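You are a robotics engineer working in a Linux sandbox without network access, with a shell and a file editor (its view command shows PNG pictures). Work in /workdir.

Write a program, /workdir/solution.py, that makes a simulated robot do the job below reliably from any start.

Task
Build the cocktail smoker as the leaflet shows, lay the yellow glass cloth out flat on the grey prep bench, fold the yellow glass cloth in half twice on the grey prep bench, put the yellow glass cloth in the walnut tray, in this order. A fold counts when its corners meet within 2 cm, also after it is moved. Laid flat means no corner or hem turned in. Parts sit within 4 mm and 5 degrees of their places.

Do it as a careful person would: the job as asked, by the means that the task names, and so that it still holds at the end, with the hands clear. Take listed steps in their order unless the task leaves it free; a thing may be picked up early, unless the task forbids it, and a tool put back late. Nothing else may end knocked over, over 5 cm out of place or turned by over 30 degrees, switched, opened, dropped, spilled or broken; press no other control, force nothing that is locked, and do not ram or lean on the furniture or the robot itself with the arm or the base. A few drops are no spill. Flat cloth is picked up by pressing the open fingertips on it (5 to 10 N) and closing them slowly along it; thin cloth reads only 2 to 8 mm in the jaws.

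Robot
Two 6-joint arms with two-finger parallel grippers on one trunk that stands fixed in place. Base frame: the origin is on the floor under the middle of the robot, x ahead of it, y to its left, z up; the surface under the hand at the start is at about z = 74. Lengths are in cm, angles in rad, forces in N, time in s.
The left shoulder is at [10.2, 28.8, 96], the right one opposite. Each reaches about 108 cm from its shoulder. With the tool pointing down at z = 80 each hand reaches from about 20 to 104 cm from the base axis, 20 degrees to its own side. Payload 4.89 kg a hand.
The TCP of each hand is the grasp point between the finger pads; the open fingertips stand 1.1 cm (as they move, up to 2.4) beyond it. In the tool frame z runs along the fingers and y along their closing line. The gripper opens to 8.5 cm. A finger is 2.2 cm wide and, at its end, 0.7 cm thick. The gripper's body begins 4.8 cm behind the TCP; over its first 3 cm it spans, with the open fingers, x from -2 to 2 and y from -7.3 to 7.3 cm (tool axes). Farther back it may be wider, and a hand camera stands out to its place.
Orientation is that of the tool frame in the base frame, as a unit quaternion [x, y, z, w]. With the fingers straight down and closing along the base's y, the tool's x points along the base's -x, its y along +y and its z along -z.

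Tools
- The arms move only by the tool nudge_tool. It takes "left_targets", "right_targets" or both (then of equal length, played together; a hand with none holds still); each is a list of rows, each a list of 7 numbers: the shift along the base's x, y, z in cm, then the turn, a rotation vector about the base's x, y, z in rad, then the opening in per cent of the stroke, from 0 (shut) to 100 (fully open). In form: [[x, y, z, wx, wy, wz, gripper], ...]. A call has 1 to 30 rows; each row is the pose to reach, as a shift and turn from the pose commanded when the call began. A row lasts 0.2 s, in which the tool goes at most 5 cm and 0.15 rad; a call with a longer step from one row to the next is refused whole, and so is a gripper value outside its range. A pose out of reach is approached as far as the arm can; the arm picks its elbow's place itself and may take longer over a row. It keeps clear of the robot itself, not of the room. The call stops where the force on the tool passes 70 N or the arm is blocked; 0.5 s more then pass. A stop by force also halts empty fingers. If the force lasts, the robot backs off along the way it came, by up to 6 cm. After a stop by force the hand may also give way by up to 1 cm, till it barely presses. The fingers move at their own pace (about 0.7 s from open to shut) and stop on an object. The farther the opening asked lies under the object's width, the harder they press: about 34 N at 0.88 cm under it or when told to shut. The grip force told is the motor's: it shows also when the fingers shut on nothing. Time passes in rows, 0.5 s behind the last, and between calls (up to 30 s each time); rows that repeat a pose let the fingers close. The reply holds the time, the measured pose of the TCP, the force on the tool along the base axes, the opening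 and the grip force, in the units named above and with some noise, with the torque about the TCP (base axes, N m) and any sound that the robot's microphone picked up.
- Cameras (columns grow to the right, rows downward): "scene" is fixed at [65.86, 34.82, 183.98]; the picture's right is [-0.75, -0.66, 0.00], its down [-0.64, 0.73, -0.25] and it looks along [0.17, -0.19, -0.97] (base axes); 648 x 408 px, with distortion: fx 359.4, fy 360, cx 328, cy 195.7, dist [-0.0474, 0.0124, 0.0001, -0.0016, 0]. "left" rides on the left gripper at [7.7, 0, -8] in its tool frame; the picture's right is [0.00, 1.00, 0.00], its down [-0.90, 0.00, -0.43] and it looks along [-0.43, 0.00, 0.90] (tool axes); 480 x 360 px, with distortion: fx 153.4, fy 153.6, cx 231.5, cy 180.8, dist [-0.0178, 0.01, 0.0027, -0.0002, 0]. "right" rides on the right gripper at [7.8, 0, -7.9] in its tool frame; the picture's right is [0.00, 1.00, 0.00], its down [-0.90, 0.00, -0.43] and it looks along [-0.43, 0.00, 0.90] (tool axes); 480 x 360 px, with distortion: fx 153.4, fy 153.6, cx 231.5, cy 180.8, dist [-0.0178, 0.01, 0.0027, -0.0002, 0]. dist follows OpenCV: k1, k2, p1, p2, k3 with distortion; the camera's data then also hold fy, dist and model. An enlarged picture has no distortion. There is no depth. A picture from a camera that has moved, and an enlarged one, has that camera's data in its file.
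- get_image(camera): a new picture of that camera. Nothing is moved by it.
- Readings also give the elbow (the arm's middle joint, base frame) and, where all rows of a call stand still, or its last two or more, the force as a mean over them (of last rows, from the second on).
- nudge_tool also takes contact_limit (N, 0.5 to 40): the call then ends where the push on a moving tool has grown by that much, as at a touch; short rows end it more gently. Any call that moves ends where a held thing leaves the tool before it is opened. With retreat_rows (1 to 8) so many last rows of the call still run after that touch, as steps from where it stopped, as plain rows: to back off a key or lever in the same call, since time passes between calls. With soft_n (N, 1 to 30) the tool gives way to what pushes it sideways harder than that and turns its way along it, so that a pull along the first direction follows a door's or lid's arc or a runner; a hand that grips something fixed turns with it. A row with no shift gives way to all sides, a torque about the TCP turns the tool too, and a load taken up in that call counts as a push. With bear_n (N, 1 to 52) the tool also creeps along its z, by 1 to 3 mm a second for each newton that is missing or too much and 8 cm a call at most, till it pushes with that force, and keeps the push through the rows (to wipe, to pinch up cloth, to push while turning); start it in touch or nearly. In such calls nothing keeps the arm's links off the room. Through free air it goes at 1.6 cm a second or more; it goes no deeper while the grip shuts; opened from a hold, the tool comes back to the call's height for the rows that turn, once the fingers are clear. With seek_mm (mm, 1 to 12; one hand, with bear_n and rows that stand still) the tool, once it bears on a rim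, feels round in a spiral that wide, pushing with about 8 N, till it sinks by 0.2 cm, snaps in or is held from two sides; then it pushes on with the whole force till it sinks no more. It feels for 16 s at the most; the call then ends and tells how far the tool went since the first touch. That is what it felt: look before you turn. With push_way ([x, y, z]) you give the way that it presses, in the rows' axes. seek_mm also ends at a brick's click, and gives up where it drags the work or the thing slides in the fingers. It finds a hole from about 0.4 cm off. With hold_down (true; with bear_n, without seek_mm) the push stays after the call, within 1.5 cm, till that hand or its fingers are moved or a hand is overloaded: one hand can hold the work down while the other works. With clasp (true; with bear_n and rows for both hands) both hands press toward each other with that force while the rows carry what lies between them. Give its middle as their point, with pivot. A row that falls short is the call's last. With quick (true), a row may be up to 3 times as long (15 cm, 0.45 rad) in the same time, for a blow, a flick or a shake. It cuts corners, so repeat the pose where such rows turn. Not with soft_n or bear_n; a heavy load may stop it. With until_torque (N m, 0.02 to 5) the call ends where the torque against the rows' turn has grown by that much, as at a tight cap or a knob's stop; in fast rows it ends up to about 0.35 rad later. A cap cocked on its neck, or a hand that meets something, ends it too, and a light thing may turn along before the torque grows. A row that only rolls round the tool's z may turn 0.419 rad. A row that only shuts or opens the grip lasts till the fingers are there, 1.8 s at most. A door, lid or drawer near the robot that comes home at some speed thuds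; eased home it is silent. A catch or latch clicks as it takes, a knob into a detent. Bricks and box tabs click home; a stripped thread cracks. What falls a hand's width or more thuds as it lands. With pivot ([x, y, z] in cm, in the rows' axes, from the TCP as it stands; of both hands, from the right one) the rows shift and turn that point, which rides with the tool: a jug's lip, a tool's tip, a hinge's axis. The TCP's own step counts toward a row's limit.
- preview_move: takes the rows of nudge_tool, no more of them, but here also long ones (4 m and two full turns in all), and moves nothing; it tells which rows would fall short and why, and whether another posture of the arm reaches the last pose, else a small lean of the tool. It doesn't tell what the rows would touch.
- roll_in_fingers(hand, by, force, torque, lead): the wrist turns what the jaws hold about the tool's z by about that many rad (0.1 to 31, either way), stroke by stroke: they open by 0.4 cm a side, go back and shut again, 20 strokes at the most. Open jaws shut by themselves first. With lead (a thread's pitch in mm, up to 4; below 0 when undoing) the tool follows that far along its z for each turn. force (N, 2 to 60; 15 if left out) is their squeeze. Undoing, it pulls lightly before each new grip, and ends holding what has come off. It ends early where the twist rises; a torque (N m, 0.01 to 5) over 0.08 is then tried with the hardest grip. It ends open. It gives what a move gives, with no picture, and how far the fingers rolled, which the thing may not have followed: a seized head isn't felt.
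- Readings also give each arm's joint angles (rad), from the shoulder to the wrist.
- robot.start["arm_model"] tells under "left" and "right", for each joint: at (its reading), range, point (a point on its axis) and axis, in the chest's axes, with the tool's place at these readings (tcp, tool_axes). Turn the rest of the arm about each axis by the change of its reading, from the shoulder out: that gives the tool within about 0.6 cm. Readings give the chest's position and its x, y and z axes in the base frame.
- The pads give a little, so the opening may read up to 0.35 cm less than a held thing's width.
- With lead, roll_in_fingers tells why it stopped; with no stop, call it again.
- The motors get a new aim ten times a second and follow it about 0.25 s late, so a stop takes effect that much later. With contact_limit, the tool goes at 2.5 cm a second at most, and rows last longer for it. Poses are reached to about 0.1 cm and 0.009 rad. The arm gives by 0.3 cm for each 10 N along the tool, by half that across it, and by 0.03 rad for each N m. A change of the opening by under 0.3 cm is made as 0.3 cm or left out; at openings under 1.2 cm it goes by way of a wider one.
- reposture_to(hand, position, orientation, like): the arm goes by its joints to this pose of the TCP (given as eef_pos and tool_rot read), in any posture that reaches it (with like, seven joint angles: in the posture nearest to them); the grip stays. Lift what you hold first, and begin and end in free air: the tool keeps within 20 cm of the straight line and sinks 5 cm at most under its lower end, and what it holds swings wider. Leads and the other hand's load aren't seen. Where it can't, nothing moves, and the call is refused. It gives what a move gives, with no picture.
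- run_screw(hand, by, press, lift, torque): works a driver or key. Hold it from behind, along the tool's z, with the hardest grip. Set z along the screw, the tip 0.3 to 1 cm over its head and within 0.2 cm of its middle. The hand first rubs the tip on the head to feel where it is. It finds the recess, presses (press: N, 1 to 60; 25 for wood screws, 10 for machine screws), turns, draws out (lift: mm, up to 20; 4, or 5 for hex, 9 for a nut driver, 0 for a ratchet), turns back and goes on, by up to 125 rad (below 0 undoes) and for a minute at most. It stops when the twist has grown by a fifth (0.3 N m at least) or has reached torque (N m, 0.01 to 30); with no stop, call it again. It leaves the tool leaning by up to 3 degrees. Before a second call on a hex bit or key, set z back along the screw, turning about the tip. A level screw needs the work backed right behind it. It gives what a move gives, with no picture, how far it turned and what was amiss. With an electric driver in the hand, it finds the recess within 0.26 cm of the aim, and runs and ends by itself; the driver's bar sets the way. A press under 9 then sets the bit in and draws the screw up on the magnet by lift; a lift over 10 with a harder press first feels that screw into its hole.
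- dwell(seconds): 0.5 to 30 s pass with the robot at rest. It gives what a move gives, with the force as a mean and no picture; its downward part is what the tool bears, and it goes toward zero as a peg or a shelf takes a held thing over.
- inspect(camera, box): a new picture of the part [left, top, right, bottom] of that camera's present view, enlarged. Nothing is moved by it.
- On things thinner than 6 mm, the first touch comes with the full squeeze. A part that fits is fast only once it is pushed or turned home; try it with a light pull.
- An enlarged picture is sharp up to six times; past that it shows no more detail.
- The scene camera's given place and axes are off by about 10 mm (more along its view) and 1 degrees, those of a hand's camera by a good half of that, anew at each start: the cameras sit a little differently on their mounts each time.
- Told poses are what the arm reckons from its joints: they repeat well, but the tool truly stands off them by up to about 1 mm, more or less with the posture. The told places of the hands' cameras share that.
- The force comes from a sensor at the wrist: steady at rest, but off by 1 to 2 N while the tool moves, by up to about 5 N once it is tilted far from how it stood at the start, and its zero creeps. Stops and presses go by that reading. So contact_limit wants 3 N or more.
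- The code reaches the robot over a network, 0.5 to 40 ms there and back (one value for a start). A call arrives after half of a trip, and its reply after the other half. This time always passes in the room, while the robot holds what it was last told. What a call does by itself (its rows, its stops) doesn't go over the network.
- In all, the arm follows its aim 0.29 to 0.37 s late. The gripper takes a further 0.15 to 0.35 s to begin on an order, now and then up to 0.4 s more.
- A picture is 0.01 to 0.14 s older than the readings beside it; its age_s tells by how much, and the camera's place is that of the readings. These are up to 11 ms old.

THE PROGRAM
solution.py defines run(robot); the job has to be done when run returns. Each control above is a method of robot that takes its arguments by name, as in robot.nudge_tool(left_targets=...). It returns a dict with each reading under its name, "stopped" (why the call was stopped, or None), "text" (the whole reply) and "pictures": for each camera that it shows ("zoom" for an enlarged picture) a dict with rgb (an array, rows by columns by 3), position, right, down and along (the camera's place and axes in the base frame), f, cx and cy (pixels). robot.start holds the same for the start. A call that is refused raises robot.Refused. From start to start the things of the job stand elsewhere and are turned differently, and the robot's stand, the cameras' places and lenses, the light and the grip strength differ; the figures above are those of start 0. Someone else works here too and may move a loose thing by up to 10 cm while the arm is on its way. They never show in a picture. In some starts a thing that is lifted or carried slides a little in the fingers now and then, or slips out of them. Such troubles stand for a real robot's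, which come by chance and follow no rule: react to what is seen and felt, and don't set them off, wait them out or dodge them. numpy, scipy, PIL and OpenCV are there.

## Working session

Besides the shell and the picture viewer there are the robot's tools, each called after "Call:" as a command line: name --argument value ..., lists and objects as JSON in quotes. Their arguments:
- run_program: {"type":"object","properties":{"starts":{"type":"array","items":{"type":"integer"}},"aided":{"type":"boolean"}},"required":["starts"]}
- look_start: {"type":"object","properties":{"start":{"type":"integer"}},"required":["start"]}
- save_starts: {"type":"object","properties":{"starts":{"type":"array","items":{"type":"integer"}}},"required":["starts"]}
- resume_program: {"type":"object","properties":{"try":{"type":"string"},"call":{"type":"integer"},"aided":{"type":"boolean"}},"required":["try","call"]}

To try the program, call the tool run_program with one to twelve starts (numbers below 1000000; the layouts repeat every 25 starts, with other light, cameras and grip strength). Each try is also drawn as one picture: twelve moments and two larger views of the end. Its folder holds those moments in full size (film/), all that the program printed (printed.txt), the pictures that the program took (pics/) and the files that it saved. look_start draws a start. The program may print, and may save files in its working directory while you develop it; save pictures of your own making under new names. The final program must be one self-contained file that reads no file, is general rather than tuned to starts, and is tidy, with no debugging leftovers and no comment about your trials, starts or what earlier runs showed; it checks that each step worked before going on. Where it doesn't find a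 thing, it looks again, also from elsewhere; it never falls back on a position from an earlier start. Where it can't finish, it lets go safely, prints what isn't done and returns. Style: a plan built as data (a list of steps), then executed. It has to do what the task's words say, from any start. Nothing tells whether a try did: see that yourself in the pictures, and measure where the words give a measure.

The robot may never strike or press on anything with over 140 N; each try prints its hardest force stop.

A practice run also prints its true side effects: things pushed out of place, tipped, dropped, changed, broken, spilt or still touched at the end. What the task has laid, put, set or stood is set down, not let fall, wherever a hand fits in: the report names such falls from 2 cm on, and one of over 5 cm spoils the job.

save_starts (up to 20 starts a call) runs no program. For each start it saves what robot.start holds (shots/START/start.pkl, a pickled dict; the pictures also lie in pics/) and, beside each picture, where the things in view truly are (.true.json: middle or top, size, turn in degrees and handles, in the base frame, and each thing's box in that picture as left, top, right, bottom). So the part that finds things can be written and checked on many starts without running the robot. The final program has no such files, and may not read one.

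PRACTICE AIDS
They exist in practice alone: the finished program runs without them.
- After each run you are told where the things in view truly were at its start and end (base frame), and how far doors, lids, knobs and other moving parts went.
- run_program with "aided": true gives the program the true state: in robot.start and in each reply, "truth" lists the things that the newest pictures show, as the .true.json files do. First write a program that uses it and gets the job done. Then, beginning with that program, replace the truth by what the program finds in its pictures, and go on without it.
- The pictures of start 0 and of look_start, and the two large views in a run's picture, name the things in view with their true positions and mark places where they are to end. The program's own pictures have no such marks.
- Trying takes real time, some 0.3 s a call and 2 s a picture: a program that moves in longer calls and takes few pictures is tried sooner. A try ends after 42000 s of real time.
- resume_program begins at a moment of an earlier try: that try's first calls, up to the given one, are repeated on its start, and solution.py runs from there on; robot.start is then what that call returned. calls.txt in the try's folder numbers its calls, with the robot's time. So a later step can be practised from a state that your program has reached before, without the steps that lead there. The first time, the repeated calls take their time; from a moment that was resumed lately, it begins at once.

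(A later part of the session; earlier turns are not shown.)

```bash
cd /workdir && cat src/e_smoker.py
```

```text
# ---------------------------------------------------------------- building the smoker

@dataclass(frozen=True)
class Grip:
    """The width and height at which the jaws hold a part, and how far the fingertips pass that place."""
    width: float
    height: float
    depth: float


@dataclass(frozen=True)
class Fitting:
    """How a part goes onto its base: its foot's height over the base's foot when seated, the grip for that,
    and the grip for the part when it has fallen on its head."""
    part: Part
    base: Part
    seat: float
    grip: Grip
    foot_grip: Grip


FITTINGS = (Fitting(GLASS, RING, 0, Grip(5.72, 5.0, 1.2), Grip(5.66, 2.5, 1.2)),
            Fitting(TOP, GLASS, 6.7, Grip(4.2, 3.2, 0.95), Grip(7.2, 1.3, 0.5)),
            Fitting(CUP, TOP, 2.6, Grip(3.15, 2.15, 0.85), Grip(2.4, 0.5, 0.3)),
            Fitting(LID, CUP, 1.6, Grip(4.47, 1.2, 0.8), Grip(4.47, 0.7, 0.4)))
SLATE_RADIUS, SLATE_THICKNESS = 8.5, 1.4
OVERVIEWS = (Aim(vec(82, 34, 105)), Aim(vec(84, 54, 105)), Aim(vec(82, 22, 104), 1.2), Aim(vec(82, 56, 104), -1.2))
RING_VIEWS = ((24, 0, 0.1, -0.2, 0), (20, -1.5, 0.35, 0.05, 0.25), (20, 1.5, 0.35, 0.05, -0.25),
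              (20, 0, 0.7, 0.17, 0), (30, 0, 0, 0, 0))
# The hand behind its fingers, as balls (x, y, z, radius) in the tool frame
HAND_BODY = np.array([(0, y, -6.6, 2.2) for y in (-5.3, -1.8, 1.8, 5.3)]
                     + [(0, 0, -11, 4.5), (0, 0, -17, 5), (0, 0, -24, 6), (4.5, 0, -9.5, 2.5), (7.7, 0, -9, 2.8)])


def hand_shape(opening):
    """The whole hand as such balls."""
    half, tip = min(opening, STROKE) / 2, finger_length(min(opening, STROKE))
    finger = [(x, half + 0.35, z, 0.4) for x in (-0.8, 0, 0.8) for z in (tip - 0.4, tip - 1.6)]
    finger += [(0, half + 1.0, -2, 1.3), (0, half + 1.6, -4.2, 1.6)]
    return np.vstack([finger, np.multiply(finger, (1, -1, 1, 1)), HAND_BODY])


def distance_to_cylinder(points, pose, radius, height):
    z = (points - pose.foot) @ pose.axis
    r = norm(points - pose.foot - z[:, None] * pose.axis)
    return np.hypot((r - radius).clip(0), (np.abs(z - height / 2) - height / 2).clip(0))


class Smoker:
    """Stacks the smoker's parts on the slate with the left hand."""

    def __init__(self, arms):
        self.arms = arms
        self.poses = {}
        self.first_pictures = self.taken_at = None

    # Seeing

    def overviews(self, aims):
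        pictures = []
        for aim in aims:
            self.arms.travel(LEFT, aim)
            pictures.append(self.arms.overview(LEFT))
        return pictures

    def survey(self):
        """Finds the slate, trues the camera's mount on its ring and notes where the other parts are."""
        for aims in (OVERVIEWS[:2], OVERVIEWS[2:], OVERVIEWS[:2]):
            pictures = self.overviews(aims)
            for ring in search(RING, pictures)[:2]:
                with suppress(OutOfReach):
                    if self.true_camera(ring):
                        self.first_pictures = [picture.mounted(self.arms.mount[LEFT]) for picture in pictures]
                        for part in (GLASS, TOP, CUP, LID):
                            for pose in search(part, self.first_pictures)[:1]:
                                self.poses[part] = pose
                        return
        raise Trouble("the slate wasn't found")

    def true_camera(self, ring):
        pictures, rings = [], []
        point = at_height(ring.foot, BENCH + SLATE_THICKNESS + RING.height)
        for view in RING_VIEWS:
            self.arms.travel(LEFT, self.arms.viewpoint(LEFT, point, *view), BENCH + 13)
            pictures.append(self.arms.close_up(LEFT, point, 6))
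            rings += search(RING, pictures[-1:])[:1]
            if len(rings) < len(pictures) or rings[-1].support < RING.proof:
                return False
        error, ring, disagreement = mount_error(pictures, rings)
        if disagreement < 0.12:
            self.arms.mount[LEFT], self.poses[RING] = error, ring
        return disagreement < 0.12

    def floor_under(self, pose):
        """The height below which a part with this pose is hidden by the parts that it sits in."""
        return max([0] + [other.at(part.height)[2] - 0.3 for part, other in self.poses.items()
                          if norm(level(other.foot - pose.foot)) < 1.5 and other.foot[2] < pose.foot[2] - 1])

    def examine(self, part, guess):
        """The part's pose from two close views of where it is thought to be, or None if it isn't there."""
        middle = guess.at(part.height / 2)
        pictures = []
        for side in (0.7, -0.7) if self.arms.aim[LEFT].yaw > 0 else (-0.7, 0.7):
            aim = self.arms.viewpoint(LEFT, middle, 23 + part.height / 2, side, 0.35, 0.05)
            self.arms.travel(LEFT, within_reach(LEFT, aim.raised_to(self.clear_height())), self.clear_height())
            pictures.append(self.arms.close_up(LEFT, middle, part.radius + part.height / 4 + 1.5))
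        turned = [Pose(middle - axis * part.height / 2, axis) for axis in attitudes(part)]
        perched = [Pose(guess.foot + heading(toward) + 1.2 * UP, UP) for toward in np.arange(6) * np.pi / 3]
        floor = self.floor_under(guess)
        pose = best_fit(part, pictures, [guess, *turned, *perched], floor)
        if pose.tilt < 0.07:
            upright = Pose(pose.at(part.height / 2) - UP * part.height / 2, UP)
            pose = fit(part, pictures, upright, FINE[1:], False, floor)
        return pose if pose.support > part.proof and lowest_point(part, pose) > BENCH - 0.6 else None

    def locate(self, part):
        """Looks where the part was last, then over the whole bench, then over it from elsewhere."""
        for aims in ((), OVERVIEWS[:2], OVERVIEWS[2:], OVERVIEWS[:2]):
            known = [self.poses[part]] if part in self.poses else []
            for guess in known or search(part, self.overviews(aims), self.first_pictures)[:3]:
                with suppress(OutOfReach):
                    if pose := self.examine(part, guess):
                        self.poses[part] = pose
                        return pose
            self.poses.pop(part, None)
        raise Trouble(f"the {part.name} wasn't found")

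    def stays(self, part):
        """Whether one more picture from where the hand stands shows the part where it was."""
        known = self.poses[part]
        picture = self.arms.close_up(LEFT, known.at(part.height / 2), part.radius + part.height / 4 + 1)
        seen = fit(part, [picture], known, (0.2, *FINE), False, self.floor_under(known))
        return seen.support > 0.65 * part.proof and norm(level(seen.foot - known.foot)) < 0.25

    # Planning

    def clear_height(self):
        """The TCP's height at which the hand, with what it holds, passes over all the parts."""
        tops = [max(pose.at(part.height)[2], BENCH + 8.5) for part, pose in self.poses.items()]
        return max(tops + [BENCH + 8.5]) + (4.5 if self.arms.opening[LEFT] > 8 else 9)

    def clearance(self, aim, shape, part):
        """The gap between the hand and the other parts, the bench, and whatever stands behind the parts."""
        points = aim.point(shape[:, :3])
        gaps = [distance_to_cylinder(points, pose, other.radius, other.height)
                for other, pose in self.poses.items() if other is not part]
        slate = Pose(self.poses[RING].at(-SLATE_THICKNESS), UP)
        back = max(100, self.poses[part].at(part.height / 2)[0] + 7)
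        gaps += [distance_to_cylinder(points, slate, SLATE_RADIUS, SLATE_THICKNESS) + 0.8,
                 points[:, 2] - BENCH + 0.8, back - points[:, 0]]
        return (np.array(gaps) - shape[:, 3]).min()

    def plan_grasp(self, part, grip, pose):
        """The aim that takes the part across its axis, as nearly from its head as reach and neighbours allow.
        A fallen part is best taken so that the camera comes on top when the part is turned upright."""
        across = unit(np.cross(pose.axis, heading(bearing(pose.axis) + 1e-3) if abs(pose.axis[2]) > 0.88 else UP))
        choices = []
        for spin in np.arange(48) * np.pi / 24:
            closing = turn(spin * pose.axis) @ across
            for skew in np.arange(-22, 23) * 0.14 if abs(closing[2]) < 0.4 else ():
                fingers = turn(skew * closing) @ -pose.axis
                if angle_between(fingers, -UP) > 0.72:
                    continue
                tcp = pose.at(grip.height) + (grip.depth - finger_length(grip.width)) * fingers
                aim = Aim.of(tcp, np.column_stack([np.cross(closing, fingers), closing, fingers]))
                if abs(aim.yaw) > 2.4 or min(spare_reach(LEFT, aim), spare_reach(LEFT, aim.moved(-5 * fingers))) < 0.5:
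                    continue
                gap = self.clearance(aim, hand_shape(grip.width + 2), part)
                cost = 3 * abs(skew) + 12 * max(0, abs(skew) - 1.2) + 12 * max(0, -skew - 0.7)
                cost += 1.5 * norm(aim.lean) + 8 * norm(aim.lean) ** 3 + 0.3 * abs(aim.yaw)
                cost += 4 * abs(closing[2]) + 30 * closing[2] ** 2 + 2 * max(0, 1.5 - gap) ** 2
                if gap > 0:
                    choices.append((cost, aim))
        return min(choices, key=lambda choice: choice[0], default=(0, None))[1]

    def seat_of(self, fitting):
        return self.poses[fitting.base].at(fitting.seat)

    def plan_setting(self, part, held, middle, tilt):
        """The aim that has the held part's middle at a point and its axis so tilted, if the hand can do that;
        held is the part's pose in the tool frame. A part on its side is best laid with its head to the robot."""
        now = self.arms.aim[LEFT]
        skew = np.arctan2(held.axis[0], -held.axis[2])
        pitch = skew - np.sign(skew) * tilt
        choices = []
        for yaw in wrap(now.yaw + np.arange(24) * np.pi / 12) if abs(pitch) < 1.5 else ():
            aim = Aim(middle, yaw, pitch * heading(yaw + np.pi / 2))
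            aim = aim.moved(-aim.axes @ held.at(part.height / 2))
            gap = self.clearance(aim, HAND_BODY, part)
            if abs(yaw) < 2.6 and gap > 1.5 and min(spare_reach(LEFT, aim), spare_reach(LEFT, aim.moved(5 * UP))) > 2:
                cost = 0.2 * abs(yaw - now.yaw) + 0.25 * abs(yaw) - 1.5 * aim.axes[0, 2] + 2 / gap
                choices.append((cost + 3 * max(0, (aim.axes @ held.axis)[0]), aim))
        return min(choices, key=lambda choice: choice[0], default=(0, None))[1]

    # Handling

    def holds(self, grip):
        return abs(self.arms.opening[LEFT] - grip.width) < 0.45

    def let_go(self, opening):
        """Opens the jaws and draws the fingers back from between the parts."""
        arms = self.arms
        arms.jaws(opening, LEFT)
        away = unit(UP - arms.aim[LEFT].axes[:, 2])
        arms.move(LEFT, within_reach(LEFT, arms.aim[LEFT].moved(6 * away), spare=0.2), pace=2)
        arms.jaws(STROKE, LEFT)

    def pick(self, part, grip, pose, sure):
        """Takes the part and lifts it a little; gives its pose in the tool frame, or None if it wasn't got.
        Unless its place is sure, pictures on the way have to show it there."""
        arms, opening = self.arms, min(STROKE, grip.width + 2)
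        aim = self.plan_grasp(part, grip, pose)
        if aim is None:
            del self.poses[part]
            return None
        back = -aim.axes[:, 2]
        arms.travel(LEFT, aim.moved(5 * back), self.clear_height())
        arms.jaws(opening, LEFT)
        if (sure or self.stays(part)) and arms.feel(LEFT, aim, 0.5) < 0.8 and (sure or self.stays(part)):
            if norm(aim.tcp - arms.aim[LEFT].tcp) > 0.25:
                arms.move(LEFT, arms.aim[LEFT].moved(0.3 * back))
            arms.jaws(0, LEFT)
            if self.holds(grip):
                aim = self.taken_at = arms.aim[LEFT]
                arms.move(LEFT, aim.moved(1.5 * UP), pace=0.8, rest=0)
                foot, axis = (pose.foot - aim.tcp) @ aim.axes, pose.axis @ aim.axes
                middle, axis = (foot + grip.height * axis) * [1, 0, 1], unit(axis * [1, 0, 1])
                return Pose(middle - grip.height * axis, axis)
        self.let_go(opening)
        return None

    def carry(self, part, grip, held, aim):
        """Carries the part over all the others to an aim; tells whether it is still held."""
        others = [pose.at(other.height)[2] for other, pose in self.poses.items() if other is not part]
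        if self.holds(grip):
            height = max(others) + 2 + norm(held.foot) + part.radius * abs(held.axis[0])
            self.arms.travel(LEFT, aim, height, pace=3)
        return self.holds(grip)

    def place(self, fitting, held):
        """Carries the part to its base and lowers it till it bears there; a slip ends this early.
        Tells whether that can be done with the part as it sits in the fingers."""
        arms, part, base, grip = self.arms, fitting.part, fitting.base, fitting.grip
        mouth, sure = base.height - fitting.seat, False
        for _ in range(4):
            aim = self.plan_setting(part, held, self.seat_of(fitting) + part.height / 2 * UP, 0)
            if aim is None:
                return False
            upright = norm(aim.lean) < 0.5
            if not self.carry(part, grip, held, aim.moved((mouth + 2.5) * UP + 7 * upright * heading(aim.yaw))):
                return True
            if sure or not upright or self.stays(base):
                break
            sure = norm(self.poses[base].foot - self.locate(base).foot) < 0.25
        else:
            return False
        arms.move(LEFT, aim.moved((mouth + 2.5) * UP), aim.moved((mouth + 1.2) * UP), pace=2, rest=2)
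        if self.holds(grip):
            arms.move(LEFT, aim.moved((mouth + 0.8) * UP), rest=2)
            short = arms.feel(LEFT, aim.moved(-0.4 * UP), 0.2) - 0.4
            # A part that has slid along upright fingers still finds its seat; along slanted ones it misses it
            if not upright and not -0.3 < short < 0.85 * mouth:
                return False
            self.poses[part] = Pose(self.seat_of(fitting), UP)
            self.let_go(grip.width + 1.6)
        return True

    def set_aside(self, part, grip, held):
        """Stands a part that can't be seated with this grip on the bench, or lays it there, to be taken anew."""
        arms, place = self.arms, bare_place(self.first_pictures[0])
        aim = (self.plan_setting(part, held, place + part.height / 2 * UP, 0)
               or self.plan_setting(part, held, place + part.radius * UP, np.pi / 2))
        if aim is None:
            raise Trouble(f"the {part.name} can't be turned over")
        if self.carry(part, grip, held, aim.moved(3 * UP)):
            arms.feel(LEFT, aim.moved(-0.4 * UP), 0.3)
            self.poses[part] = Pose(aim.point(held.foot), aim.axes @ held.axis)
            self.let_go(min(STROKE, grip.width + 1.6))

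    def put_back(self):
        """Sets a part that is still in the hand down where it was taken."""
        arms = self.arms
        if arms.grip[LEFT] == 0 and arms.opening[LEFT] > 2:
            arms.travel(LEFT, self.taken_at.moved(2 * UP), self.clear_height(), pace=3)
            arms.feel(LEFT, self.taken_at.moved(-0.4 * UP), 0.3)
            self.let_go(min(STROKE, arms.opening[LEFT] + 1.6))

    def is_seated(self, fitting, pose):
        offset = pose.foot - self.seat_of(fitting)
        return norm(offset[:2]) < 0.35 and abs(offset[2]) < 0.3 and pose.tilt < 0.07

    def add(self, fitting):
        """Puts a part on its base, and again till it is seen to sit there."""
        part, pose = fitting.part, None
        for _ in range(9):
            last, pose = pose, self.locate(part)
            if self.is_seated(fitting, pose):
                return
            grip = fitting.foot_grip if pose.tilt > 2.4 else fitting.grip
            held = self.pick(part, grip, pose, sure=last is not None and norm(pose.foot - last.foot) < 0.4)
            if held and not (grip is fitting.grip and self.place(fitting, held)):
                self.set_aside(part, grip, held)
            self.arms.jaws(STROKE, LEFT)
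        raise Trouble(f"the {part.name} doesn't sit on the {fitting.base.name}")
```

```bash
cd /workdir && cat src/h_plan.py && ls runs | tail -15
```

```text
# ---------------------------------------------------------------- the plan

@dataclass(frozen=True)
class Step:
    """A step of the job. Where the cloth gets rumpled in it, the job goes on from the step named by back_to."""
    name: str
    action: Callable
    arguments: tuple = ()
    back_to: str = ""


def make_plan(smoker, cloth):
    flat = "lay the cloth out flat"
    glass, top, cup, lid = FITTINGS
    return [
        Step("take the right hand out of the way", cloth.park, (RIGHT,)),
        Step("find the smoker's parts", smoker.survey),
        Step("stand the glass in the slate's ring", smoker.add, (glass,)),
        Step("set the oak top on the glass", smoker.add, (top,)),
        Step("put the burner cup in the oak top", smoker.add, (cup,)),
        Step("put the lid on the burner cup", smoker.add, (lid,)),
        Step("find room for the cloth", cloth.choose_place),
        Step(flat, cloth.lay_flat),
        Step("fold the cloth in half", cloth.fold, (FIRST_FOLD,), back_to=flat),
        Step("fold the cloth in half again", cloth.fold, (SECOND_FOLD,), back_to=flat),
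        Step("put the cloth in the tray", cloth.put_away, back_to=flat),
    ]


def run(robot):
    arms = Arms(robot)
    smoker = Smoker(arms)
    cloth = Cloth(arms, smoker)
    plan = make_plan(smoker, cloth)
    names = [step.name for step in plan]
    done, fresh_starts = 0, 3
    while done < len(plan):
        step = plan[done]
        try:
            step.action(*step.arguments)
            done += 1
        except (Trouble, robot.Refused) as trouble:
            print(f"Couldn't {step.name}: {trouble}.")
            can_go_back = isinstance(trouble, (Rumpled, OutOfReach)) and step.back_to and fresh_starts
            if not (free_hands(robot, smoker, cloth) and can_go_back):
                print("Not done:", "; ".join(names[done:]))
                return
            done, fresh_starts = names.index(step.back_to), fresh_starts - 1
    free_hands(robot, smoker, cloth)
    print("The job is done.")


def free_hands(robot, smoker, cloth):
    """Sets down what is held and takes both hands clear; tells whether that worked."""
    try:
        smoker.put_back()
        cloth.put_down()
        return True
    except (Trouble, robot.Refused) as trouble:
        print(f"Couldn't clear the hands: {trouble}.")
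        return False
093_start2319
093_start2320
093_start2324
094_start2401
094_start2402
094_start2403
094_start2404
094_start2406
094_start2410
094_start2411
094_start2412
094_start2416
094_start2417
094_start2419
094_start2424
```

```bash
cd /workdir && cat src/g_cloth.py | head -330
```

```text
# ---------------------------------------------------------------- handling the cloth

TIP = finger_length(0.5)
SIDE = {LEFT: 1, RIGHT: -1}
PARKED = {LEFT: Aim(vec(62, 48, 104)), RIGHT: Aim(vec(58, -36, 104))}
HEAP_PINCH, FLAT_PINCH, PINCH_INSET = 3.8, 4.4, 1.1
FACE_OPENING, FACE_PITCH, FACE_INSET, DROOP = 6.6, 1.1, 2.2, 3.4
HEM_OVERHANG, CORNER_OVERHANG, EDGE_GAP = 2.7, 3.7, 0.5
PACKET = CLOTH / 2
# Ways of a held corner, from the middle of the cloth's place; on the high one the cloth hangs free first
LOW_TRAIL = ((-7, -19, 31), (0, -30, 16))
HIGH_TRAIL = ((-3, -2, 40), (-3, 8, 50), (-3, 4, 40), (-3, -8, 22), (-3, -32, 7))
# How far behind its end, and how high, the held hem goes while the flat cloth is laid down
LAYING_WAY = ((30, 33.3), (28.8, 24.5), (23.8, 20.3), (15, 13.3), (6.3, 5.8), (0, 0.8))
# How far beyond the bench's edge, how high and how rolled the hands go while they draw the cloth over that edge
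DRAWING_WAY = ((3, 41, 0.2), (-6, 41, 0), (-6, 6, 0), (4, 3, -0.3), (24, 1.7, -0.45))
# How far beyond the crease and how high, as shares of the flap's length, and how rolled the hands go in a fold;
# the crease of a single layer rolls into place from a slack flap, the stiffer one of two layers needs a taut flap
LIFTING_WAY = ((-0.48, 0.95, 0.45), (-0.33, 0.95, 0))
SLACK_ARC = ((0.5, 0.56, -0.3),)
TAUT_ARC = ((0.5, 0.78, -0.2), (0.83, 0.47, -0.4))
# How far inside a loose corner, and how high, the fingertips go that pat it down
PATTING_WAY = ((4, 3.3), (4, 1.3), (1, 1.3), (1, -0.2), (1, 4))


class Rumpled(Trouble):
    """The cloth has slipped from a hand or lost its shape."""

    def __init__(self):
        super().__init__("the cloth slipped or lost its shape")


def touching(hand, tip, yaw, lean=(0.0, 0.0, 0.0), level_jaws=False):
    """The aim that has the shut fingertips at tip."""
    aim = Aim(tip, yaw, lean)
    return within_reach(hand, aim.moved(-TIP * aim.axes[:, 2]), TIP, 1.2, level_jaws)


def pitched(hand, tip, toward, pitch):
    """The aim for a grip on the cloth's faces, with the fingers pitched toward a bearing."""
    return touching(hand, tip, toward - SIDE[hand] * np.pi / 2, -pitch * heading(toward + np.pi / 2))


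def reaches(hand, tip, yaw=0.0, level_jaws=False):
    try:
        return norm(touching(hand, tip, yaw, level_jaws=level_jaws).lean) <= 0.7
    except Trouble:
        return False


def doubt(corner, holder):
    """How unlikely it is that a hem leads from this corner to the hand that holds the cloth."""
    line = holder - corner.point
    astray = abs(abs(wrap(corner.inward - bearing(line))) - np.pi / 4)
    return corner.flaw + 4 * max(0, astray - 0.35) + 0.2 * max(0, 27 - norm(line))


def nearness(corner, holder):
    """Least for a clean corner at the far end of the trailed cloth."""
    return corner.flaw - norm(corner.point - holder)


def inwardness(corner, holder):
    """Least for the outermost corner of the fanned cloth, whose hem lies free all the way to the hand."""
    return 0.02 * corner.flaw - bearing(corner.point - holder)


@dataclass(frozen=True)
class Bar:
    """The line between the fingertips of both hands, with its bearing from the right hand to the left. The left and
    the right hand are each twisted against that bearing, splayed with the wrist outward and rolled with it ahead."""
    middle: np.ndarray
    bearing: float
    length: float
    twist: np.ndarray
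    splay: np.ndarray
    roll: np.ndarray

    @property
    def ahead(self):
        return heading(self.bearing + np.pi / 2)

    def tip(self, hand):
        return self.middle + SIDE[hand] * self.length / 2 * heading(self.bearing)

    def aims(self):
        aims = {}
        for hand, twist, splay, roll in zip(HANDS, self.twist, self.splay, self.roll):
            upright = Aim(self.tip(hand), self.bearing + twist)
            axes = turn(-roll * heading(self.bearing)) @ turn(SIDE[hand] * splay * self.ahead) @ upright.axes
            aim = Aim.of(upright.tcp, axes, upright.yaw)
            aims[hand] = touching(hand, aim.tcp, aim.yaw, aim.lean)
        return aims

    def moved(self, shift):
        return replace(self, middle=self.middle + shift)

    def at(self, middle, roll):
        return replace(self, middle=middle, roll=np.full(2, roll))

    def drawn_in(self):
        """The bar, brought as much nearer to the robot as the hands need."""
        for shift in np.arange(0, 20, 0.5):
            bar = self.moved(vec(-shift, 0, 0))
            if all(reaches(hand, bar.tip(hand)) for hand in HANDS):
                break
        return bar

    def toward(self, other, steps):
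        """The bars on the way to another."""
        return [replace(other, **{key: (1 - share) * getattr(self, key) + share * getattr(other, key)
                                  for key in ("middle", "bearing", "length", "splay", "roll")})
                for share in np.arange(1, steps + 1) / steps]


@dataclass(frozen=True)
class Fold:
    """A fold across a piece so long and wide. Before it, fingertips that far ahead of the piece's middle
    spin the piece by an angle and draw it to the bench's edge. The hands that take it there are splayed so, go
    through an arc and let go off the mark by an allowance (ahead, to the left, turn) for the flap's fall.
    Where the piece's left side is a crease, it is the crease that gives when the hands part."""
    size: np.ndarray
    lead: float
    spin: float
    splay: np.ndarray
    arc: tuple
    allowance: np.ndarray
    creased: bool


FIRST_FOLD = Fold(CLOTH, 14, 0, vec(-0.1, 0.1), SLACK_ARC, vec(-0.6, -0.3, 0.012), False)
SECOND_FOLD = Fold(vec(CLOTH[1], CLOTH[0] / 2), 0, -np.pi / 2, vec(0.1, 0.15), TAUT_ARC, vec(-0.3, -0.2, 0), True)


class Cloth:
    """Lays the cloth flat, folds it and puts it away."""

    def __init__(self, arms, smoker):
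        self.arms, self.smoker = arms, smoker
        self.edge = self.room = self.stack = self.place = self.lane = self.view = None
        self.misses = []

    # Seeing

    def park(self, hand):
        self.arms.grip[hand] = STROKE
        self.arms.travel(hand, PARKED[hand])

    def view_from(self, hand, x, y, z=BENCH + 0.2):
        """The map of a level that the hand's camera gives from high above a place."""
        self.arms.grip[hand] = STROKE
        self.arms.travel(hand, within_reach(hand, Aim(vec(x, y, BENCH + 30))))
        return TopView(self.arms.zoom(hand, (70, 0, 400, 250)).mounted(self.arms.mount[hand]), z)

    def look(self, x=78):
        """The cloth's outline, seen from above where it was last and else from elsewhere."""
        self.park(RIGHT)
        last = self.view.outline.box.middle[1] if self.view else 8
        for place in ((x, np.clip(last, 2, 30)), (78, -5), (78, 25), (78, 45)):
            view = self.view_from(LEFT, *place)
            if view.outline:
                self.view = view
                return view.outline
        raise Trouble("the cloth wasn't found")

    def choose_place(self):
        """Finds where there is room for the flat cloth, between the tray and the smoker."""
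        y, stack = self.look().box.middle[1], self.smoker.poses[RING].foot
        self.edge, low, high = TopView(self.arms.overview(LEFT)).free_strip(y)
        self.stack, self.room = stack, vec(low, min(high, stack[1] - SLATE_RADIUS) if stack[1] > y else high)
        self.place = Box(vec(self.edge + CLOTH[0] / 2 + 2.5, self.free_y(10, CLOTH[1] / 2 + 3.5), BENCH), 0, CLOTH)
        self.lane = self.free_y(min(5, stack[1] - 31), CLOTH[1] / 2 + 2)

    def free_y(self, wish, margin):
        """The y nearest to a wish that keeps a margin to the things on both sides, as far as there is room."""
        spare = max(0, np.ptp(self.room) / 2 - margin)
        return np.clip(wish, self.room.mean() - spare, self.room.mean() + spare)

    def find_tray(self):
        for place in ((76, -28), (82, -10), (78, -48)):
            tray = self.view_from(RIGHT, *place, TRAY_SEEN_AT).tray(self.edge)
            if tray:
                return tray
        raise Trouble("the tray wasn't found")

    # Gripping and dragging

    def come_down(self, hand, aim, opening):
        """Brings the fingertips just above an aim on the bench; where they meet something higher, they rise again."""
        self.arms.grip[hand] = opening
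        above = within_reach(hand, aim.moved(4.5 * UP), TIP, spare=0.3)
        self.arms.travel(hand, above)
        if self.arms.feel(hand, aim, 0.5, 6) > 1.2:
            self.arms.move(hand, above)
            raise Rumpled

    def holds(self, hand):
        return self.arms.grip[hand] == 0 and 0.1 < self.arms.opening[hand] < 1.6

    def carry(self, way, pace=2.0, **options):
        """Moves the hands, which hold the cloth, through bars or {hand: aim}."""
        way = [goal.aims() if isinstance(goal, Bar) else goal for goal in way]
        stopped = self.arms.follow(way, pace=pace, **options)
        if (stopped and "contact_limit" not in options) or not all(self.holds(hand) for hand in way[0]):
            raise Rumpled

    def stretch(self, bar, pace, force):
        """Parts the hands toward a longer bar till the hem between them is taut; gives the length that they reach."""
        self.carry([bar], pace=pace, contact_limit=force)
        return norm(self.arms.aim[LEFT].point(TIP * UP) - self.arms.aim[RIGHT].point(TIP * UP))

    def let_go(self, shifts, opening):
        """Opens the jaws, draws each hand off the cloth by its shift and raises it."""
        arms = self.arms
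        arms.play({hand: [(arms.aim[hand], opening)] * 4 for hand in shifts})
        arms.follow([{hand: within_reach(hand, arms.aim[hand].moved(shift + height * UP), TIP, 0.3)
                      for hand, shift in shifts.items()} for height in (1.5, 8)], pace=1.5)
        for hand in sorted(shifts, reverse=True):
            arms.move(hand, within_reach(hand, arms.aim[hand].raised_to(CLEAR_HEIGHT), TIP, 0.3))

    def put_down(self):
        """Clears the empty hands away and trails what is still held out on the bench."""
        arms = self.arms
        holder = next((hand for hand in HANDS if self.holds(hand)), None)
        for hand in HANDS:
            if hand != holder:
                if arms.grip[hand] < STROKE - 0.5:
                    self.let_go({hand: -3 * arms.aim[hand].axes[:, 2]}, max(3, arms.opening[hand]))
                self.park(hand)
        if holder:
            way = [touching(holder, self.place.middle + shift, 0) for shift in ((2, 0, 41), (6, 0, 25), (-12, 0, 1))]
            arms.move(holder, within_reach(holder, arms.aim[holder].raised_to(BENCH + 30), TIP, 0.3), *way, pace=3)
            self.let_go({holder: np.zeros(3)}, 3)
            self.park(holder)

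    def drag(self, hand, aim, opening, way, force):
        """Sets the fingertips on the cloth at an aim and drags it through a way of (shift, spin)."""
        arms = self.arms
        self.park(LEFT if hand == RIGHT else RIGHT)
        self.come_down(hand, aim.moved(1.5 * UP), opening)
        arms.feel(hand, aim.moved(-UP), 0.5, 3)
        first = arms.aim[hand]
        aims = [first] * 2
        for shift, spin in way:
            last, goal = aims[-1], replace(first.moved(shift), yaw=first.yaw + spin)
            count = 1 + int(max(norm(goal.tcp - last.tcp) / 0.8, abs(goal.yaw - last.yaw) / 0.1))
            aims += [last.toward(goal, (i + 1) / count) for i in range(count)]
        arms.press({hand: aims}, force, [opening] * len(aims))
        arms.move(hand, within_reach(hand, arms.aim[hand].moved(6 * UP), TIP, 0.3))

    def shove(self, box, middle, spin, lead):
        """Moves the whole piece by two open fingertips; it is spun where it has room on all sides."""
        way = [(middle - box.middle, spin)]
        if abs(spin) > 0.3:
            radius = norm(box.size) / 2 + 1
            pivot = vec(self.edge + radius, self.free_y(box.middle[1], radius), BENCH) - box.middle
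            way = [(pivot, 0), (pivot, spin)] + way
        point = box.middle - lead * box.axes[0]
        way = [(shift + (turn(angle * UP) - np.eye(3)) @ (point - box.middle), angle) for shift, angle in way]
        yaw = wrap(box.bearing + (0 if lead else np.pi / 2) + spin / 2, np.pi) - spin / 2
        self.drag(LEFT, Aim(at_height(point, BENCH + finger_length(STROKE)), yaw), STROKE, way, 4)

    def inspect_piece(self, size, slack):
        """The box of the cloth, which has to be a rectangle of this size."""
        box = self.look(self.edge + 10).box
        if np.abs(box.size - size).max() > slack:
            raise Rumpled
        return box

    def overhang(self):
        """How far the cloth is seen to jut over the bench's edge."""
        return self.edge - self.view.outline.rim[:, 0].min()

    def draw_in(self):
        """Draws what juts over the edge, where it droops out of sight, onto the bench; gives the whole outline."""
        for _ in range(4):
            if self.overhang() < -0.2:
                break
            box = self.view.outline.box
            self.shove(box, box.middle + vec(5, 0, 0), 0, 0)
            self.look()
        return self.view.outline

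    def bring_to_edge(self, size, turned, overhang, y, spin, lead=0):
        """Shoves the piece, which has to be spun by about that angle, till it lies so turned and juts over the edge.
        Gives the box that it would fill if it didn't droop."""
        for _ in range(4):
            box = self.draw_in().box
            spin += wrap(turned - box.bearing - spin, np.pi)
            x = self.edge - overhang + Box(0, turned, box.size).corners[:, 0].max()
            self.shove(box, vec(x, y, BENCH), spin, lead)
            seen, spin = self.inspect_piece(size, size[0] / 6), 0
            if self.overhang() > 1.2 and abs(seen.bearing - turned) * size[1] < 1.1 and abs(seen.middle[1] - y) < 2.5:
                return Box(seen.middle + (seen.size[0] - box.size[0]) / 2 * seen.axes[0], seen.bearing, box.size)
        raise Rumpled

    def take_by_faces(self, aims, overhang):
        """Takes what juts over the bench's edge: the lower finger rises under it, then stays while the jaws shut.
        Where a hand gets nothing, both withdraw. Tells whether the cloth is held."""
        arms = self.arms

        def opened(opening, back=0.0, height=0.0):
            return {hand: aim.moved(opening / 2 * aim.axes[:, 1] * np.sign(aim.axes[2, 1]) + vec(-back, 0, height)
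                                    + (TIP - finger_length(opening)) * aim.axes[:, 2]) for hand, aim in aims.items()}

        outside = [opened(FACE_OPENING, overhang + 1.5, height) for height in (7, -DROOP)]
        for hand, aim in outside[0].items():
            arms.grip[hand] = FACE_OPENING
            arms.travel(hand, replace(aim.moved(14 * UP), lean=0.3 * aim.lean))
        arms.follow(outside, pace=3)
        if arms.follow([opened(FACE_OPENING, 0, -DROOP), opened(FACE_OPENING)], pace=0.5, contact_limit=8):
            self.edge -= 0.3
        else:
            openings = [*np.arange(FACE_OPENING, 1.1, -0.6), 0, 0, 0, 0]
            arms.play({hand: [(opened(opening)[hand], opening) for opening in openings] for hand in aims})
            if all(self.holds(hand) for hand in aims):
                return True
            arms.jaws(2, *aims)
        arms.follow([{hand: arms.aim[hand].moved(vec(-overhang - 1.5, 0, height)) for hand in aims}
                     for height in (0, 10)])
        return False

    # Laying flat

    def take_corner(self, hand, corners, opening):
        """Pinches the first corner within reach, along the hem that leads from it to the other hand.
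        Places where the last pinches missed are passed over. Tells whether it is held."""
        arms = self.arms
        for corner in sorted(corners, key=lambda corner: sum(norm(corner.point - miss) < 3 for miss in self.misses)):
```

```bash
cd /workdir && cat src/g_cloth.py | tail -n +331; cat src/f_view.py
```

```text
            hem, yaw = corner.inward - SIDE[hand] * np.pi / 4, wrap(corner.inward + SIDE[hand] * np.pi / 4)
            tip = at_height(corner.point + (opening / 2 + 0.2) * heading(hem) + PINCH_INSET * heading(yaw), BENCH)
            yaw = yaw if abs(yaw) < 2.3 else wrap(yaw, np.pi)
            if reaches(hand, tip, yaw, level_jaws=True):
                break
        else:
            return False
        self.misses.append(corner.point)
        shy = 0.5 * (norm(level(self.stack - tip)) < 19) * np.sign(heading(yaw) @ (tip - self.stack))
        aim = touching(hand, tip, yaw, shy * heading(yaw + np.pi / 2), level_jaws=True)
        self.come_down(hand, aim.moved((0.2 + 1.1 * np.sin(norm(aim.lean))) * UP), opening)
        openings = [opening, *np.arange(opening, 1.25, -1.1), 1.2, 0]
        arms.press({hand: [arms.aim[hand]] * len(openings)}, 7, openings)
        arms.move(hand, aim.moved(3 * UP), pace=2, rest=2)
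        if self.holds(hand):
            self.misses.clear()
        return self.holds(hand)

    def trail(self, way):
        """Draws the cloth along behind the corner that the right hand holds."""
        self.park(LEFT)
        aims = [touching(RIGHT, self.place.middle + shift, 0, vec(0.3, 0, 0)) for shift in way]
        self.carry([{RIGHT: aim} for aim in (self.arms.aim[RIGHT].moved(5 * UP), *aims)], pace=3)

    def take_other_corner(self, cost, highest=np.inf):
        """Pinches with the left hand the free corner of the least cost; tells whether one is held."""
        middle, holder = self.place.middle, self.arms.aim[RIGHT].tcp
        corners = [corner for corner in self.view_from(LEFT, middle[0] - 4, middle[1] + 2).corners
                   if corner.point[1] > max(holder[1] + 3, self.room[0] + 1)
                   and norm(level(corner.point - holder)) > 17 and cost(corner, holder) < highest]
        return self.take_corner(LEFT, sorted(corners, key=lambda corner: cost(corner, holder)), FLAT_PINCH)

    def hold_taut(self):
        """Lifts the cloth with both hands and parts them till it is taut; gives their bar."""
        if not self.holds(LEFT):
            raise Rumpled
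        bar = Bar(vec(self.edge + 15, self.place.middle[1] - 6, BENCH + 30), np.pi / 2, 17,
                  np.full(2, -np.pi / 2), vec(0.3, 0.3), vec(0, 0))
        self.carry([bar], pace=3)
        return replace(bar, length=self.stretch(replace(bar, length=norm(CLOTH) - 6), 0.32, 3.5) - 1)

    def fan_out(self, bar):
        """Lays the cloth down from two far ends, which brings its other corners out; the left hand lets go."""
        end = bar.at(vec(self.edge + 33, self.place.middle[1] - 4, BENCH), 0)
        way = [end.moved(vec(-behind, 0, height)) for behind, height in LAYING_WAY[:-1]]
        self.carry([bar, *way], pace=1.5)
        self.carry([{LEFT: way[-1].moved(vec(0, -1, -4.5)).aims()[LEFT]}], pace=1.5)
        self.let_go({LEFT: vec(0, 1, 0)}, 3)

    def take_hem(self):
        """Takes the two corners of a hem and holds it taut; gives the hands' bar.
        Where trailing the cloth from the first corner doesn't bring out the second, the cloth is fanned out."""
        self.park(LEFT)
        if not self.take_corner(RIGHT, self.view.corners, HEAP_PINCH):
            raise Rumpled
        self.trail(LOW_TRAIL)
        clear = self.take_other_corner(doubt, 3)
        if not clear:
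            self.trail(HIGH_TRAIL)
            self.take_other_corner(nearness)
        bar = self.hold_taut()
        if clear and bar.length < CLOTH[0] - 5:
            return bar
        self.fan_out(bar)
        self.take_other_corner(inwardness)
        return self.hold_taut()

    def spread(self):
        """Lays the cloth down from a taut hem, with its long sides pointing away from the robot."""
        bar = self.take_hem()
        if bar.length < CLOTH[1] - 2:
            self.draw_over_edge(bar)
        else:
            self.lay_sideways(bar)

    def lay_sideways(self, bar):
        """Lays the cloth down on its place from a long hem."""
        arms, hem = self.arms, self.place.middle + vec(0, CLOTH[1] / 2 - 1.5, 0)
        end = Bar(hem, 0, bar.length + 0.5, bar.twist, vec(0, 0), vec(0, -0.55))
        way = [end.moved(vec(0, -behind, height)).drawn_in() for behind, height in LAYING_WAY]
        self.carry([bar, *bar.toward(replace(way[0], length=bar.length), 10)], pace=2.5)
        self.carry(way[1:], pace=1.5)
        # Opening while they bear down and part, the jaws draw their pleats out
        openings = vec(0, 0, 1.2, 2.3, 3.4, 4.5, 5.4)
        arms.press({hand: [arms.aim[hand].moved(vec(0.37 * SIDE[hand] * opening, 0, 0)) for opening in openings]
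                    for hand in HANDS}, 4, openings)
        self.let_go({hand: -3 * arms.aim[hand].axes[:, 2] for hand in HANDS}, openings[-1])

    def draw_over_edge(self, bar):
        """Hangs the cloth by a short hem before the bench and draws it up over the edge, which strokes it flat."""
        y = self.lane
        way = [bar.at(vec(self.edge + ahead, y, BENCH + height), roll) for ahead, height, roll in DRAWING_WAY]
        self.carry([bar.at(vec(self.edge + 5, y, BENCH + 20), 0.5), *way], pace=3)
        self.let_go({hand: vec(1, 0, 0) for hand in HANDS}, 2.5)
        length, rest = finger_length(STROKE), vec(15, 0, 0)
        end = within_reach(LEFT, Aim(vec(self.edge + 35, y, BENCH + length)), length, 0.3, level_jaws=True)
        self.drag(LEFT, end.moved(-rest), STROKE, [(rest, 0)], 4)

    def turn_over(self):
        self.draw_over_edge(self.take_near_end(FIRST_FOLD)[1])
        self.look()
        return self.draw_in()

    def lay_flat(self):
        """Spreads the cloth and turns it over twice, till it is a whole rectangle.
        The more often turning it over has failed to open it, the sooner it is spread anew."""
        failures = 0
        for _ in range(14):
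            try:
                self.look()
                if self.draw_in().area < (0.8 + 0.15 * failures) * CLOTH.prod():
                    failures = 0
                    self.spread()
                    continue
                failures += 1
                self.turn_over()
                outline = self.turn_over()
                if outline.misfit < 1 and outline.area > 0.98 * CLOTH.prod():
                    return
            except (Rumpled, OutOfReach):
                self.put_down()
        raise Trouble("the cloth doesn't lie flat")

    # Folding

    def take_near_end(self, fold):
        """Brings the piece's near end over the edge and takes it at both sides; gives its box and the hands' bar."""
        for spin in (fold.spin, 0, 0):
            box = self.bring_to_edge(fold.size, 0, HEM_OVERHANG, self.lane, spin, fold.lead)
            bar = Bar(vec(self.edge - EDGE_GAP, box.corners[1:3, 1].mean(), BENCH + 0.1), np.pi / 2,
                      box.size[1] - 2 * FACE_INSET, vec(-np.pi, 0), fold.splay, np.full(2, FACE_PITCH))
            if self.take_by_faces(bar.aims(), HEM_OVERHANG):
                self.carry([bar.at(bar.middle + 2.5 * UP, 1.0)])
                return box, bar
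            self.look(self.edge + 10)
        raise Rumpled

    def pat(self, box, corner):
        """Brushes a loose corner of the piece outward, in case it curls back, and presses it down."""
        arms, inward = self.arms, unit(np.sign((box.middle - corner) @ box.axes.T) @ box.axes)
        way = [touching(LEFT, corner + inset * inward + height * UP, wrap(bearing(inward), np.pi))
               for inset, height in PATTING_WAY]
        arms.grip[LEFT] = 0
        arms.travel(LEFT, way[0])
        arms.move(LEFT, *way[1:-1], pace=0.4, rest=0, contact_limit=3.5)
        arms.move(LEFT, way[-1], pace=1.5)

    def fold(self, fold):
        """Lifts the near end, which draws the far one within reach, and turns it over onto that."""
        box, bar = self.take_near_end(fold)
        half = fold.size[0] / 2
        depth = bar.middle[0] - box.corners[1:3, 0].mean()
        flap = half - depth
        crease = vec(self.edge + 23.4 - half, bar.middle[1], BENCH)
        way = [bar.at(crease + flap * vec(ahead, 0, height), roll) for ahead, height, roll in LIFTING_WAY]
        self.carry(way, pace=1.8)
        length = self.stretch(replace(way[-1], length=bar.length + 2.4), 0.12, 3) - 0.1
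        guess = crease + vec(half, 0, 0)
        far = TopView(self.arms.close_up(LEFT, guess, 20)).far_end(guess, fold.size[1])
        if not far:
            raise Rumpled
        onward, give = heading(far[1]), fold.creased * (length + 2 * FACE_INSET - fold.size[1])
        crease = far[0] - half * onward + level(fold.allowance) + vec(0, give / 2, 0)
        bar = replace(bar, bearing=bar.bearing + far[1] + box.bearing + fold.allowance[2], length=length)
        way = [bar.at(crease + flap * (ahead * onward + height * UP), roll) for ahead, height, roll in fold.arc]
        self.carry([*way, bar.at(crease + flap * onward + 1.7 * UP, -0.45)], pace=1.5)
        self.let_go({hand: onward for hand in HANDS}, 2.5)
        size = vec(fold.size[1], half)
        box = self.inspect_piece(size, 1.8)
        for side in (-1,) if fold.creased else (-1, 1):
            self.pat(box, box.corners[np.argmax(box.corners @ vec(1, side, 0))])
        self.inspect_piece(size, 1.8)

    # Putting away

    def take_open_corner(self):
        """Turns the packet's four loose corners over the edge and takes them; gives the tips' place."""
        slant = bearing(PACKET)
        for spin in (-np.pi / 2 - slant, 0, 0):
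            box = self.bring_to_edge(PACKET, -slant, CORNER_OVERHANG, self.free_y(0, 14), spin)
            tip = vec(self.edge - EDGE_GAP, min(box.corners, key=lambda corner: corner[0])[1], BENCH + 0.1)
            self.park(LEFT)
            if self.take_by_faces({RIGHT: pitched(RIGHT, tip, 0, FACE_PITCH)}, CORNER_OVERHANG):
                return tip
            self.look(self.edge + 10)
        raise Rumpled

    def put_away(self):
        """Lifts the packet by its loose corners and trails it along its diagonal into the tray."""
        arms, hang = self.arms, norm(PACKET) - CORNER_OVERHANG
        tray = self.find_tray()
        tip = self.take_open_corner()
        self.carry([{RIGHT: pitched(RIGHT, tip + vec(ahead, 0, height), 0, pitch)}
                    for ahead, height, pitch in ((0, 3, 1), (5, 12, 0.5), (12, hang + 7, 0))])
        self.carry([{RIGHT: pitched(RIGHT, tray.middle + vec(6, -6, hang + 7), 0, 0)}], pace=2.5)
        tray = TopView(arms.plain(RIGHT), TRAY_SEEN_AT).tray(self.edge) or tray
        toward = tray.bearing + bearing(PACKET)
        end = tray.middle + (norm(PACKET) / 2 - hang) * heading(toward) + 0.6 * UP
        way = ((hang + 7, hang + 6, 0), (hang + 7, hang + 2.5, 0), (hang - 2, hang - 2, 0),
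               (hang / 2 - 1, hang / 2 - 0.5, 0.3), (0, 1.5, 0.55))
        self.carry([{RIGHT: pitched(RIGHT, end + behind * heading(toward) + height * UP, toward, pitch)}
                    for behind, height, pitch in way], pace=1.5)
        self.let_go({RIGHT: -heading(toward)}, 2.5)
        outline = self.view_from(RIGHT, *tray.middle[:2], BENCH + 1).outline
        if not outline or tray.excess(outline.rim).max() > 0 or np.abs(outline.box.size - PACKET - 0.5).max() > 2:
            raise Rumpled


# ---------------------------------------------------------------- seeing the cloth and the tray

CLOTH = vec(39.5, 27.3)
TRAY, TRAY_SEEN_AT = vec(31.0, 25.0), BENCH + 2
QUADRANTS = np.array([(1, 1), (-1, 1), (-1, -1), (1, -1)])


@dataclass(frozen=True)
class Box:
    """A rectangle on the bench; its long side, size[0], runs along its bearing."""
    middle: np.ndarray
    bearing: float
    size: np.ndarray

    @property
    def axes(self):
        return np.array([heading(self.bearing), heading(self.bearing + np.pi / 2)])

    @property
    def corners(self):
        return self.middle + QUADRANTS * self.size / 2 @ self.axes

    def excess(self, points):
        """How far points lie outside the rectangle; below zero inside it."""
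        return (np.abs((points - self.middle) @ self.axes.T) - self.size / 2).max(-1)


@dataclass(frozen=True)
class Corner:
    """A corner of an outline, the bearing into the cloth there, and how unlike a hemmed corner it is."""
    point: np.ndarray
    inward: float
    flaw: float


@dataclass(frozen=True)
class Outline:
    """The cloth's outline from above, as evenly spaced points in anticlockwise order."""
    rim: np.ndarray
    SPACING = 0.1

    @staticmethod
    def through(points):
        points = ndimage.gaussian_filter1d(points, 1.0, axis=0, mode="wrap")
        points = np.vstack([points, points[:1]])
        run = np.concatenate([[0], np.cumsum(norm(np.diff(points, axis=0)))])
        steps = np.arange(0, run[-1], Outline.SPACING)
        outline = Outline(np.column_stack([np.interp(steps, run, values) for values in points.T]))
        return outline if outline.area > 0 else Outline(outline.rim[::-1])

    @cached_property
    def area(self):
        return np.cross(self.rim, np.roll(self.rim, -1, 0))[:, 2].sum() / 2

    @cached_property
    def box(self):
        """The rectangle along which most of the outline runs."""
        steps = np.roll(self.rim, -10, 0) - np.roll(self.rim, 10, 0)
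        outward = bearing(steps.T) - np.pi / 2
        angle = np.angle(np.exp(4j * outward).sum()) / 4
        sides = np.round((outward - angle) / (np.pi / 2)) % 4
        normals = [heading(angle + side * np.pi / 2) for side in range(4)]
        reach = vec(*(np.median(self.rim[sides == side] @ normal) for side, normal in enumerate(normals)))
        size = reach[:2] + reach[2:]
        lengthwise = wrap(angle + np.pi / 2 * size.argmax(), np.pi)
        return Box(reach @ normals / 2 + BENCH * UP, lengthwise, np.sort(size)[::-1])

    @cached_property
    def misfit(self):
        """How far the outline strays from its box at the most, or stays away from a corner of it."""
        return max(np.abs(self.box.excess(self.rim)).max(), norm(self.box.corners[:, None] - self.rim).min(1).max())

    def bends(self):
        """For each sharp bend: where its straightened sides meet, their directions, and how crooked they are."""
        count = len(self.rim)
        back, on = (np.roll(self.rim, steps, 0) - self.rim for steps in (25, -25))
        angles = np.arctan2(np.cross(on, back)[:, 2], (on * back).sum(1)) % (2 * np.pi)
        for i in np.flatnonzero((angles == ndimage.minimum_filter1d(angles, 30, mode="wrap")) & (angles < 2.3)):
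            runs = [self.rim[(i + sign * np.arange(5, 33)) % count] for sign in (-1, 1)]
            middles = [run.mean(0) for run in runs]
            sides = [unit(np.linspace(-1, 1, len(run)) @ run) for run in runs]
            crooked = max(np.cross(run, side)[:, 2].std() for run, side in zip(runs, sides))
            sine = np.cross(*sides)[2]
            if sine < -0.5:
                yield middles[0] + sides[0] * np.cross(middles[1] - middles[0], sides[1])[2] / sine, sides, crooked


class TopView:
    """A picture redrawn as a map of one level over the bench."""
    CELL = 0.15
    X, Y = np.arange(48, 112, CELL), np.arange(-70, 70, CELL)

    def __init__(self, picture, z=BENCH + 0.2):
        self.grid = np.dstack([*np.meshgrid(self.X, self.Y, indexing="ij"), np.full((len(self.X), len(self.Y)), z)])
        self.seen = picture.shows(self.grid)
        self.light, self.red, self.yellow = np.moveaxis(sample(picture.shades, picture.pixels(self.grid)), 2, 0)
        self.dye = self.yellow - 1.3 * self.red
        self.dye -= np.percentile(self.dye[self.seen], 45)
        self.cloth = (self.dye > 0.2) & self.seen

    def values(self, shade, points):
        return sample(shade, (points[..., [1, 0]] - vec(self.Y[0], self.X[0])) / self.CELL)

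    @cached_property
    def corners(self):
        """The outline's bends, those first that look most like a hemmed corner which lies flat and free."""
        corners, steps = [], np.arange(0.5, 3.6, self.CELL)
        for point, sides, crooked in self.outline.bends() if self.outline else ():
            patch = point + steps[:, None, None] * sides[0] + steps[:, None] * sides[1]
            faded = np.median(self.dye[self.cloth]) - self.values(self.dye, patch).min()
            flaws = (abs(angle_between(*sides) - np.pi / 2) / 0.45, crooked / 0.06,
                     self.values(self.light, patch).std() / 0.03, faded / 0.25)
            corners.append(Corner(point, bearing(sum(sides)), sum(flaws)))
        return sorted(corners, key=lambda corner: corner.flaw)

    @cached_property
    def outline(self):
        """The outline of the largest yellow patch, if there is one of some size."""
        contours = cv2.findContours(self.cloth.astype(np.uint8), cv2.RETR_EXTERNAL, cv2.CHAIN_APPROX_NONE)[0]
        columns, rows = max(contours, key=cv2.contourArea, default=np.zeros((1, 1, 2), int))[:, 0].T
        outline = Outline.through(np.column_stack([self.X[rows], self.Y[columns], np.full(len(rows), BENCH)]))
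        return outline if len(rows) > 200 and outline.area > 60 else None

    def far_end(self, guess, width):
        """The middle of the far end of a piece so wide, and the piece's bearing, if that end lies near a guess."""
        rim = self.outline.rim - guess if self.outline else np.zeros((0, 3))
        course = unit(np.roll(rim, -5, 0) - np.roll(rim, 5, 0))
        end = rim[(np.abs(rim[:, 1]) < 0.3 * width) & (np.abs(rim[:, 0]) < 5) & (course[:, 1] > 0.92)]
        if len(end) * Outline.SPACING < 0.35 * width:
            return None
        slope, x = np.polyfit(end[:, 1], end[:, 0], 1)
        side = rim[(np.abs(rim[:, 1] - width / 2) < 4) & (np.abs(rim[:, 0] - x + 4.5) < 2.5) & (course[:, 0] < -0.9)]
        if len(side) * Outline.SPACING < 3:
            return None
        y = np.median(side[:, 1] + slope * (side[:, 0] - x)) - width / 2
        return guess + vec(x + slope * y, y, 0), -slope

    def free_strip(self, y):
        """The bench's near edge, and the span of y round that one in which nothing but the cloth lies."""
        red, yellow = (shade - np.median(shade[self.seen & ~self.cloth]) for shade in (self.red, self.yellow))
        wooden = (red > 0.07) & (yellow < 2.5 * red) & self.seen
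        taken = ndimage.binary_opening(wooden & ~ndimage.binary_dilation(self.cloth, iterations=12), iterations=2)
        band = np.abs(self.Y - y) < 12
        floor = taken[:, band].sum(1) > 0.5 * self.seen[:, band].sum(1)
        edge = self.X[floor & (self.X < 70)].max(initial=55)
        blocked = self.Y[taken[(self.X > edge + 3) & (self.X < edge + CLOTH[0] + 3)].sum(0) > 6]
        return edge, blocked[blocked < y].max(initial=y - 25), blocked[blocked > y].min(initial=y + 25)

    def tray(self, edge):
        """The tray's box, if a walnut patch of its size shows beyond the bench's near edge; the cloth may hide some."""
        step, on_bench = 2, self.seen & (self.X > edge + 0.5)[:, None]
        bare = on_bench & ~self.cloth & (self.light > np.percentile(self.light[on_bench & ~self.cloth], 65))
        red, yellow = (shade - np.median(shade[bare]) for shade in (self.red, self.yellow))
        walnut = (red > 0.09) & (red < 0.55) & (yellow > 0) & (yellow < red + 0.1)
        walnut = np.where(ndimage.binary_dilation(self.cloth, iterations=3), 0.7, walnut) * on_bench
        walnut = walnut[::step, ::step].astype(np.float32)
        offsets = np.dstack([*np.mgrid[-80:81, -80:81], np.zeros((161, 161))]) * step * self.CELL
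        fits = []
        for angle in np.radians(np.arange(-90, 90, 3)):
            outside = Box(0, angle, TRAY).excess(offsets)
            on, off = np.clip(-outside, 0, 1), np.clip(outside, 0, 1) * (outside < 2.5)
            response = cv2.filter2D(walnut, -1, on / on.sum() - off / off.sum(), borderType=cv2.BORDER_CONSTANT)
            fits.append((response.max(), angle, self.grid[::step, ::step].reshape(-1, 3)[response.argmax()]))
        likeness, angle, middle = max(fits, key=lambda entry: entry[0])
        return Box(at_height(middle, BENCH), angle, TRAY) if likeness > 0.55 else None
```

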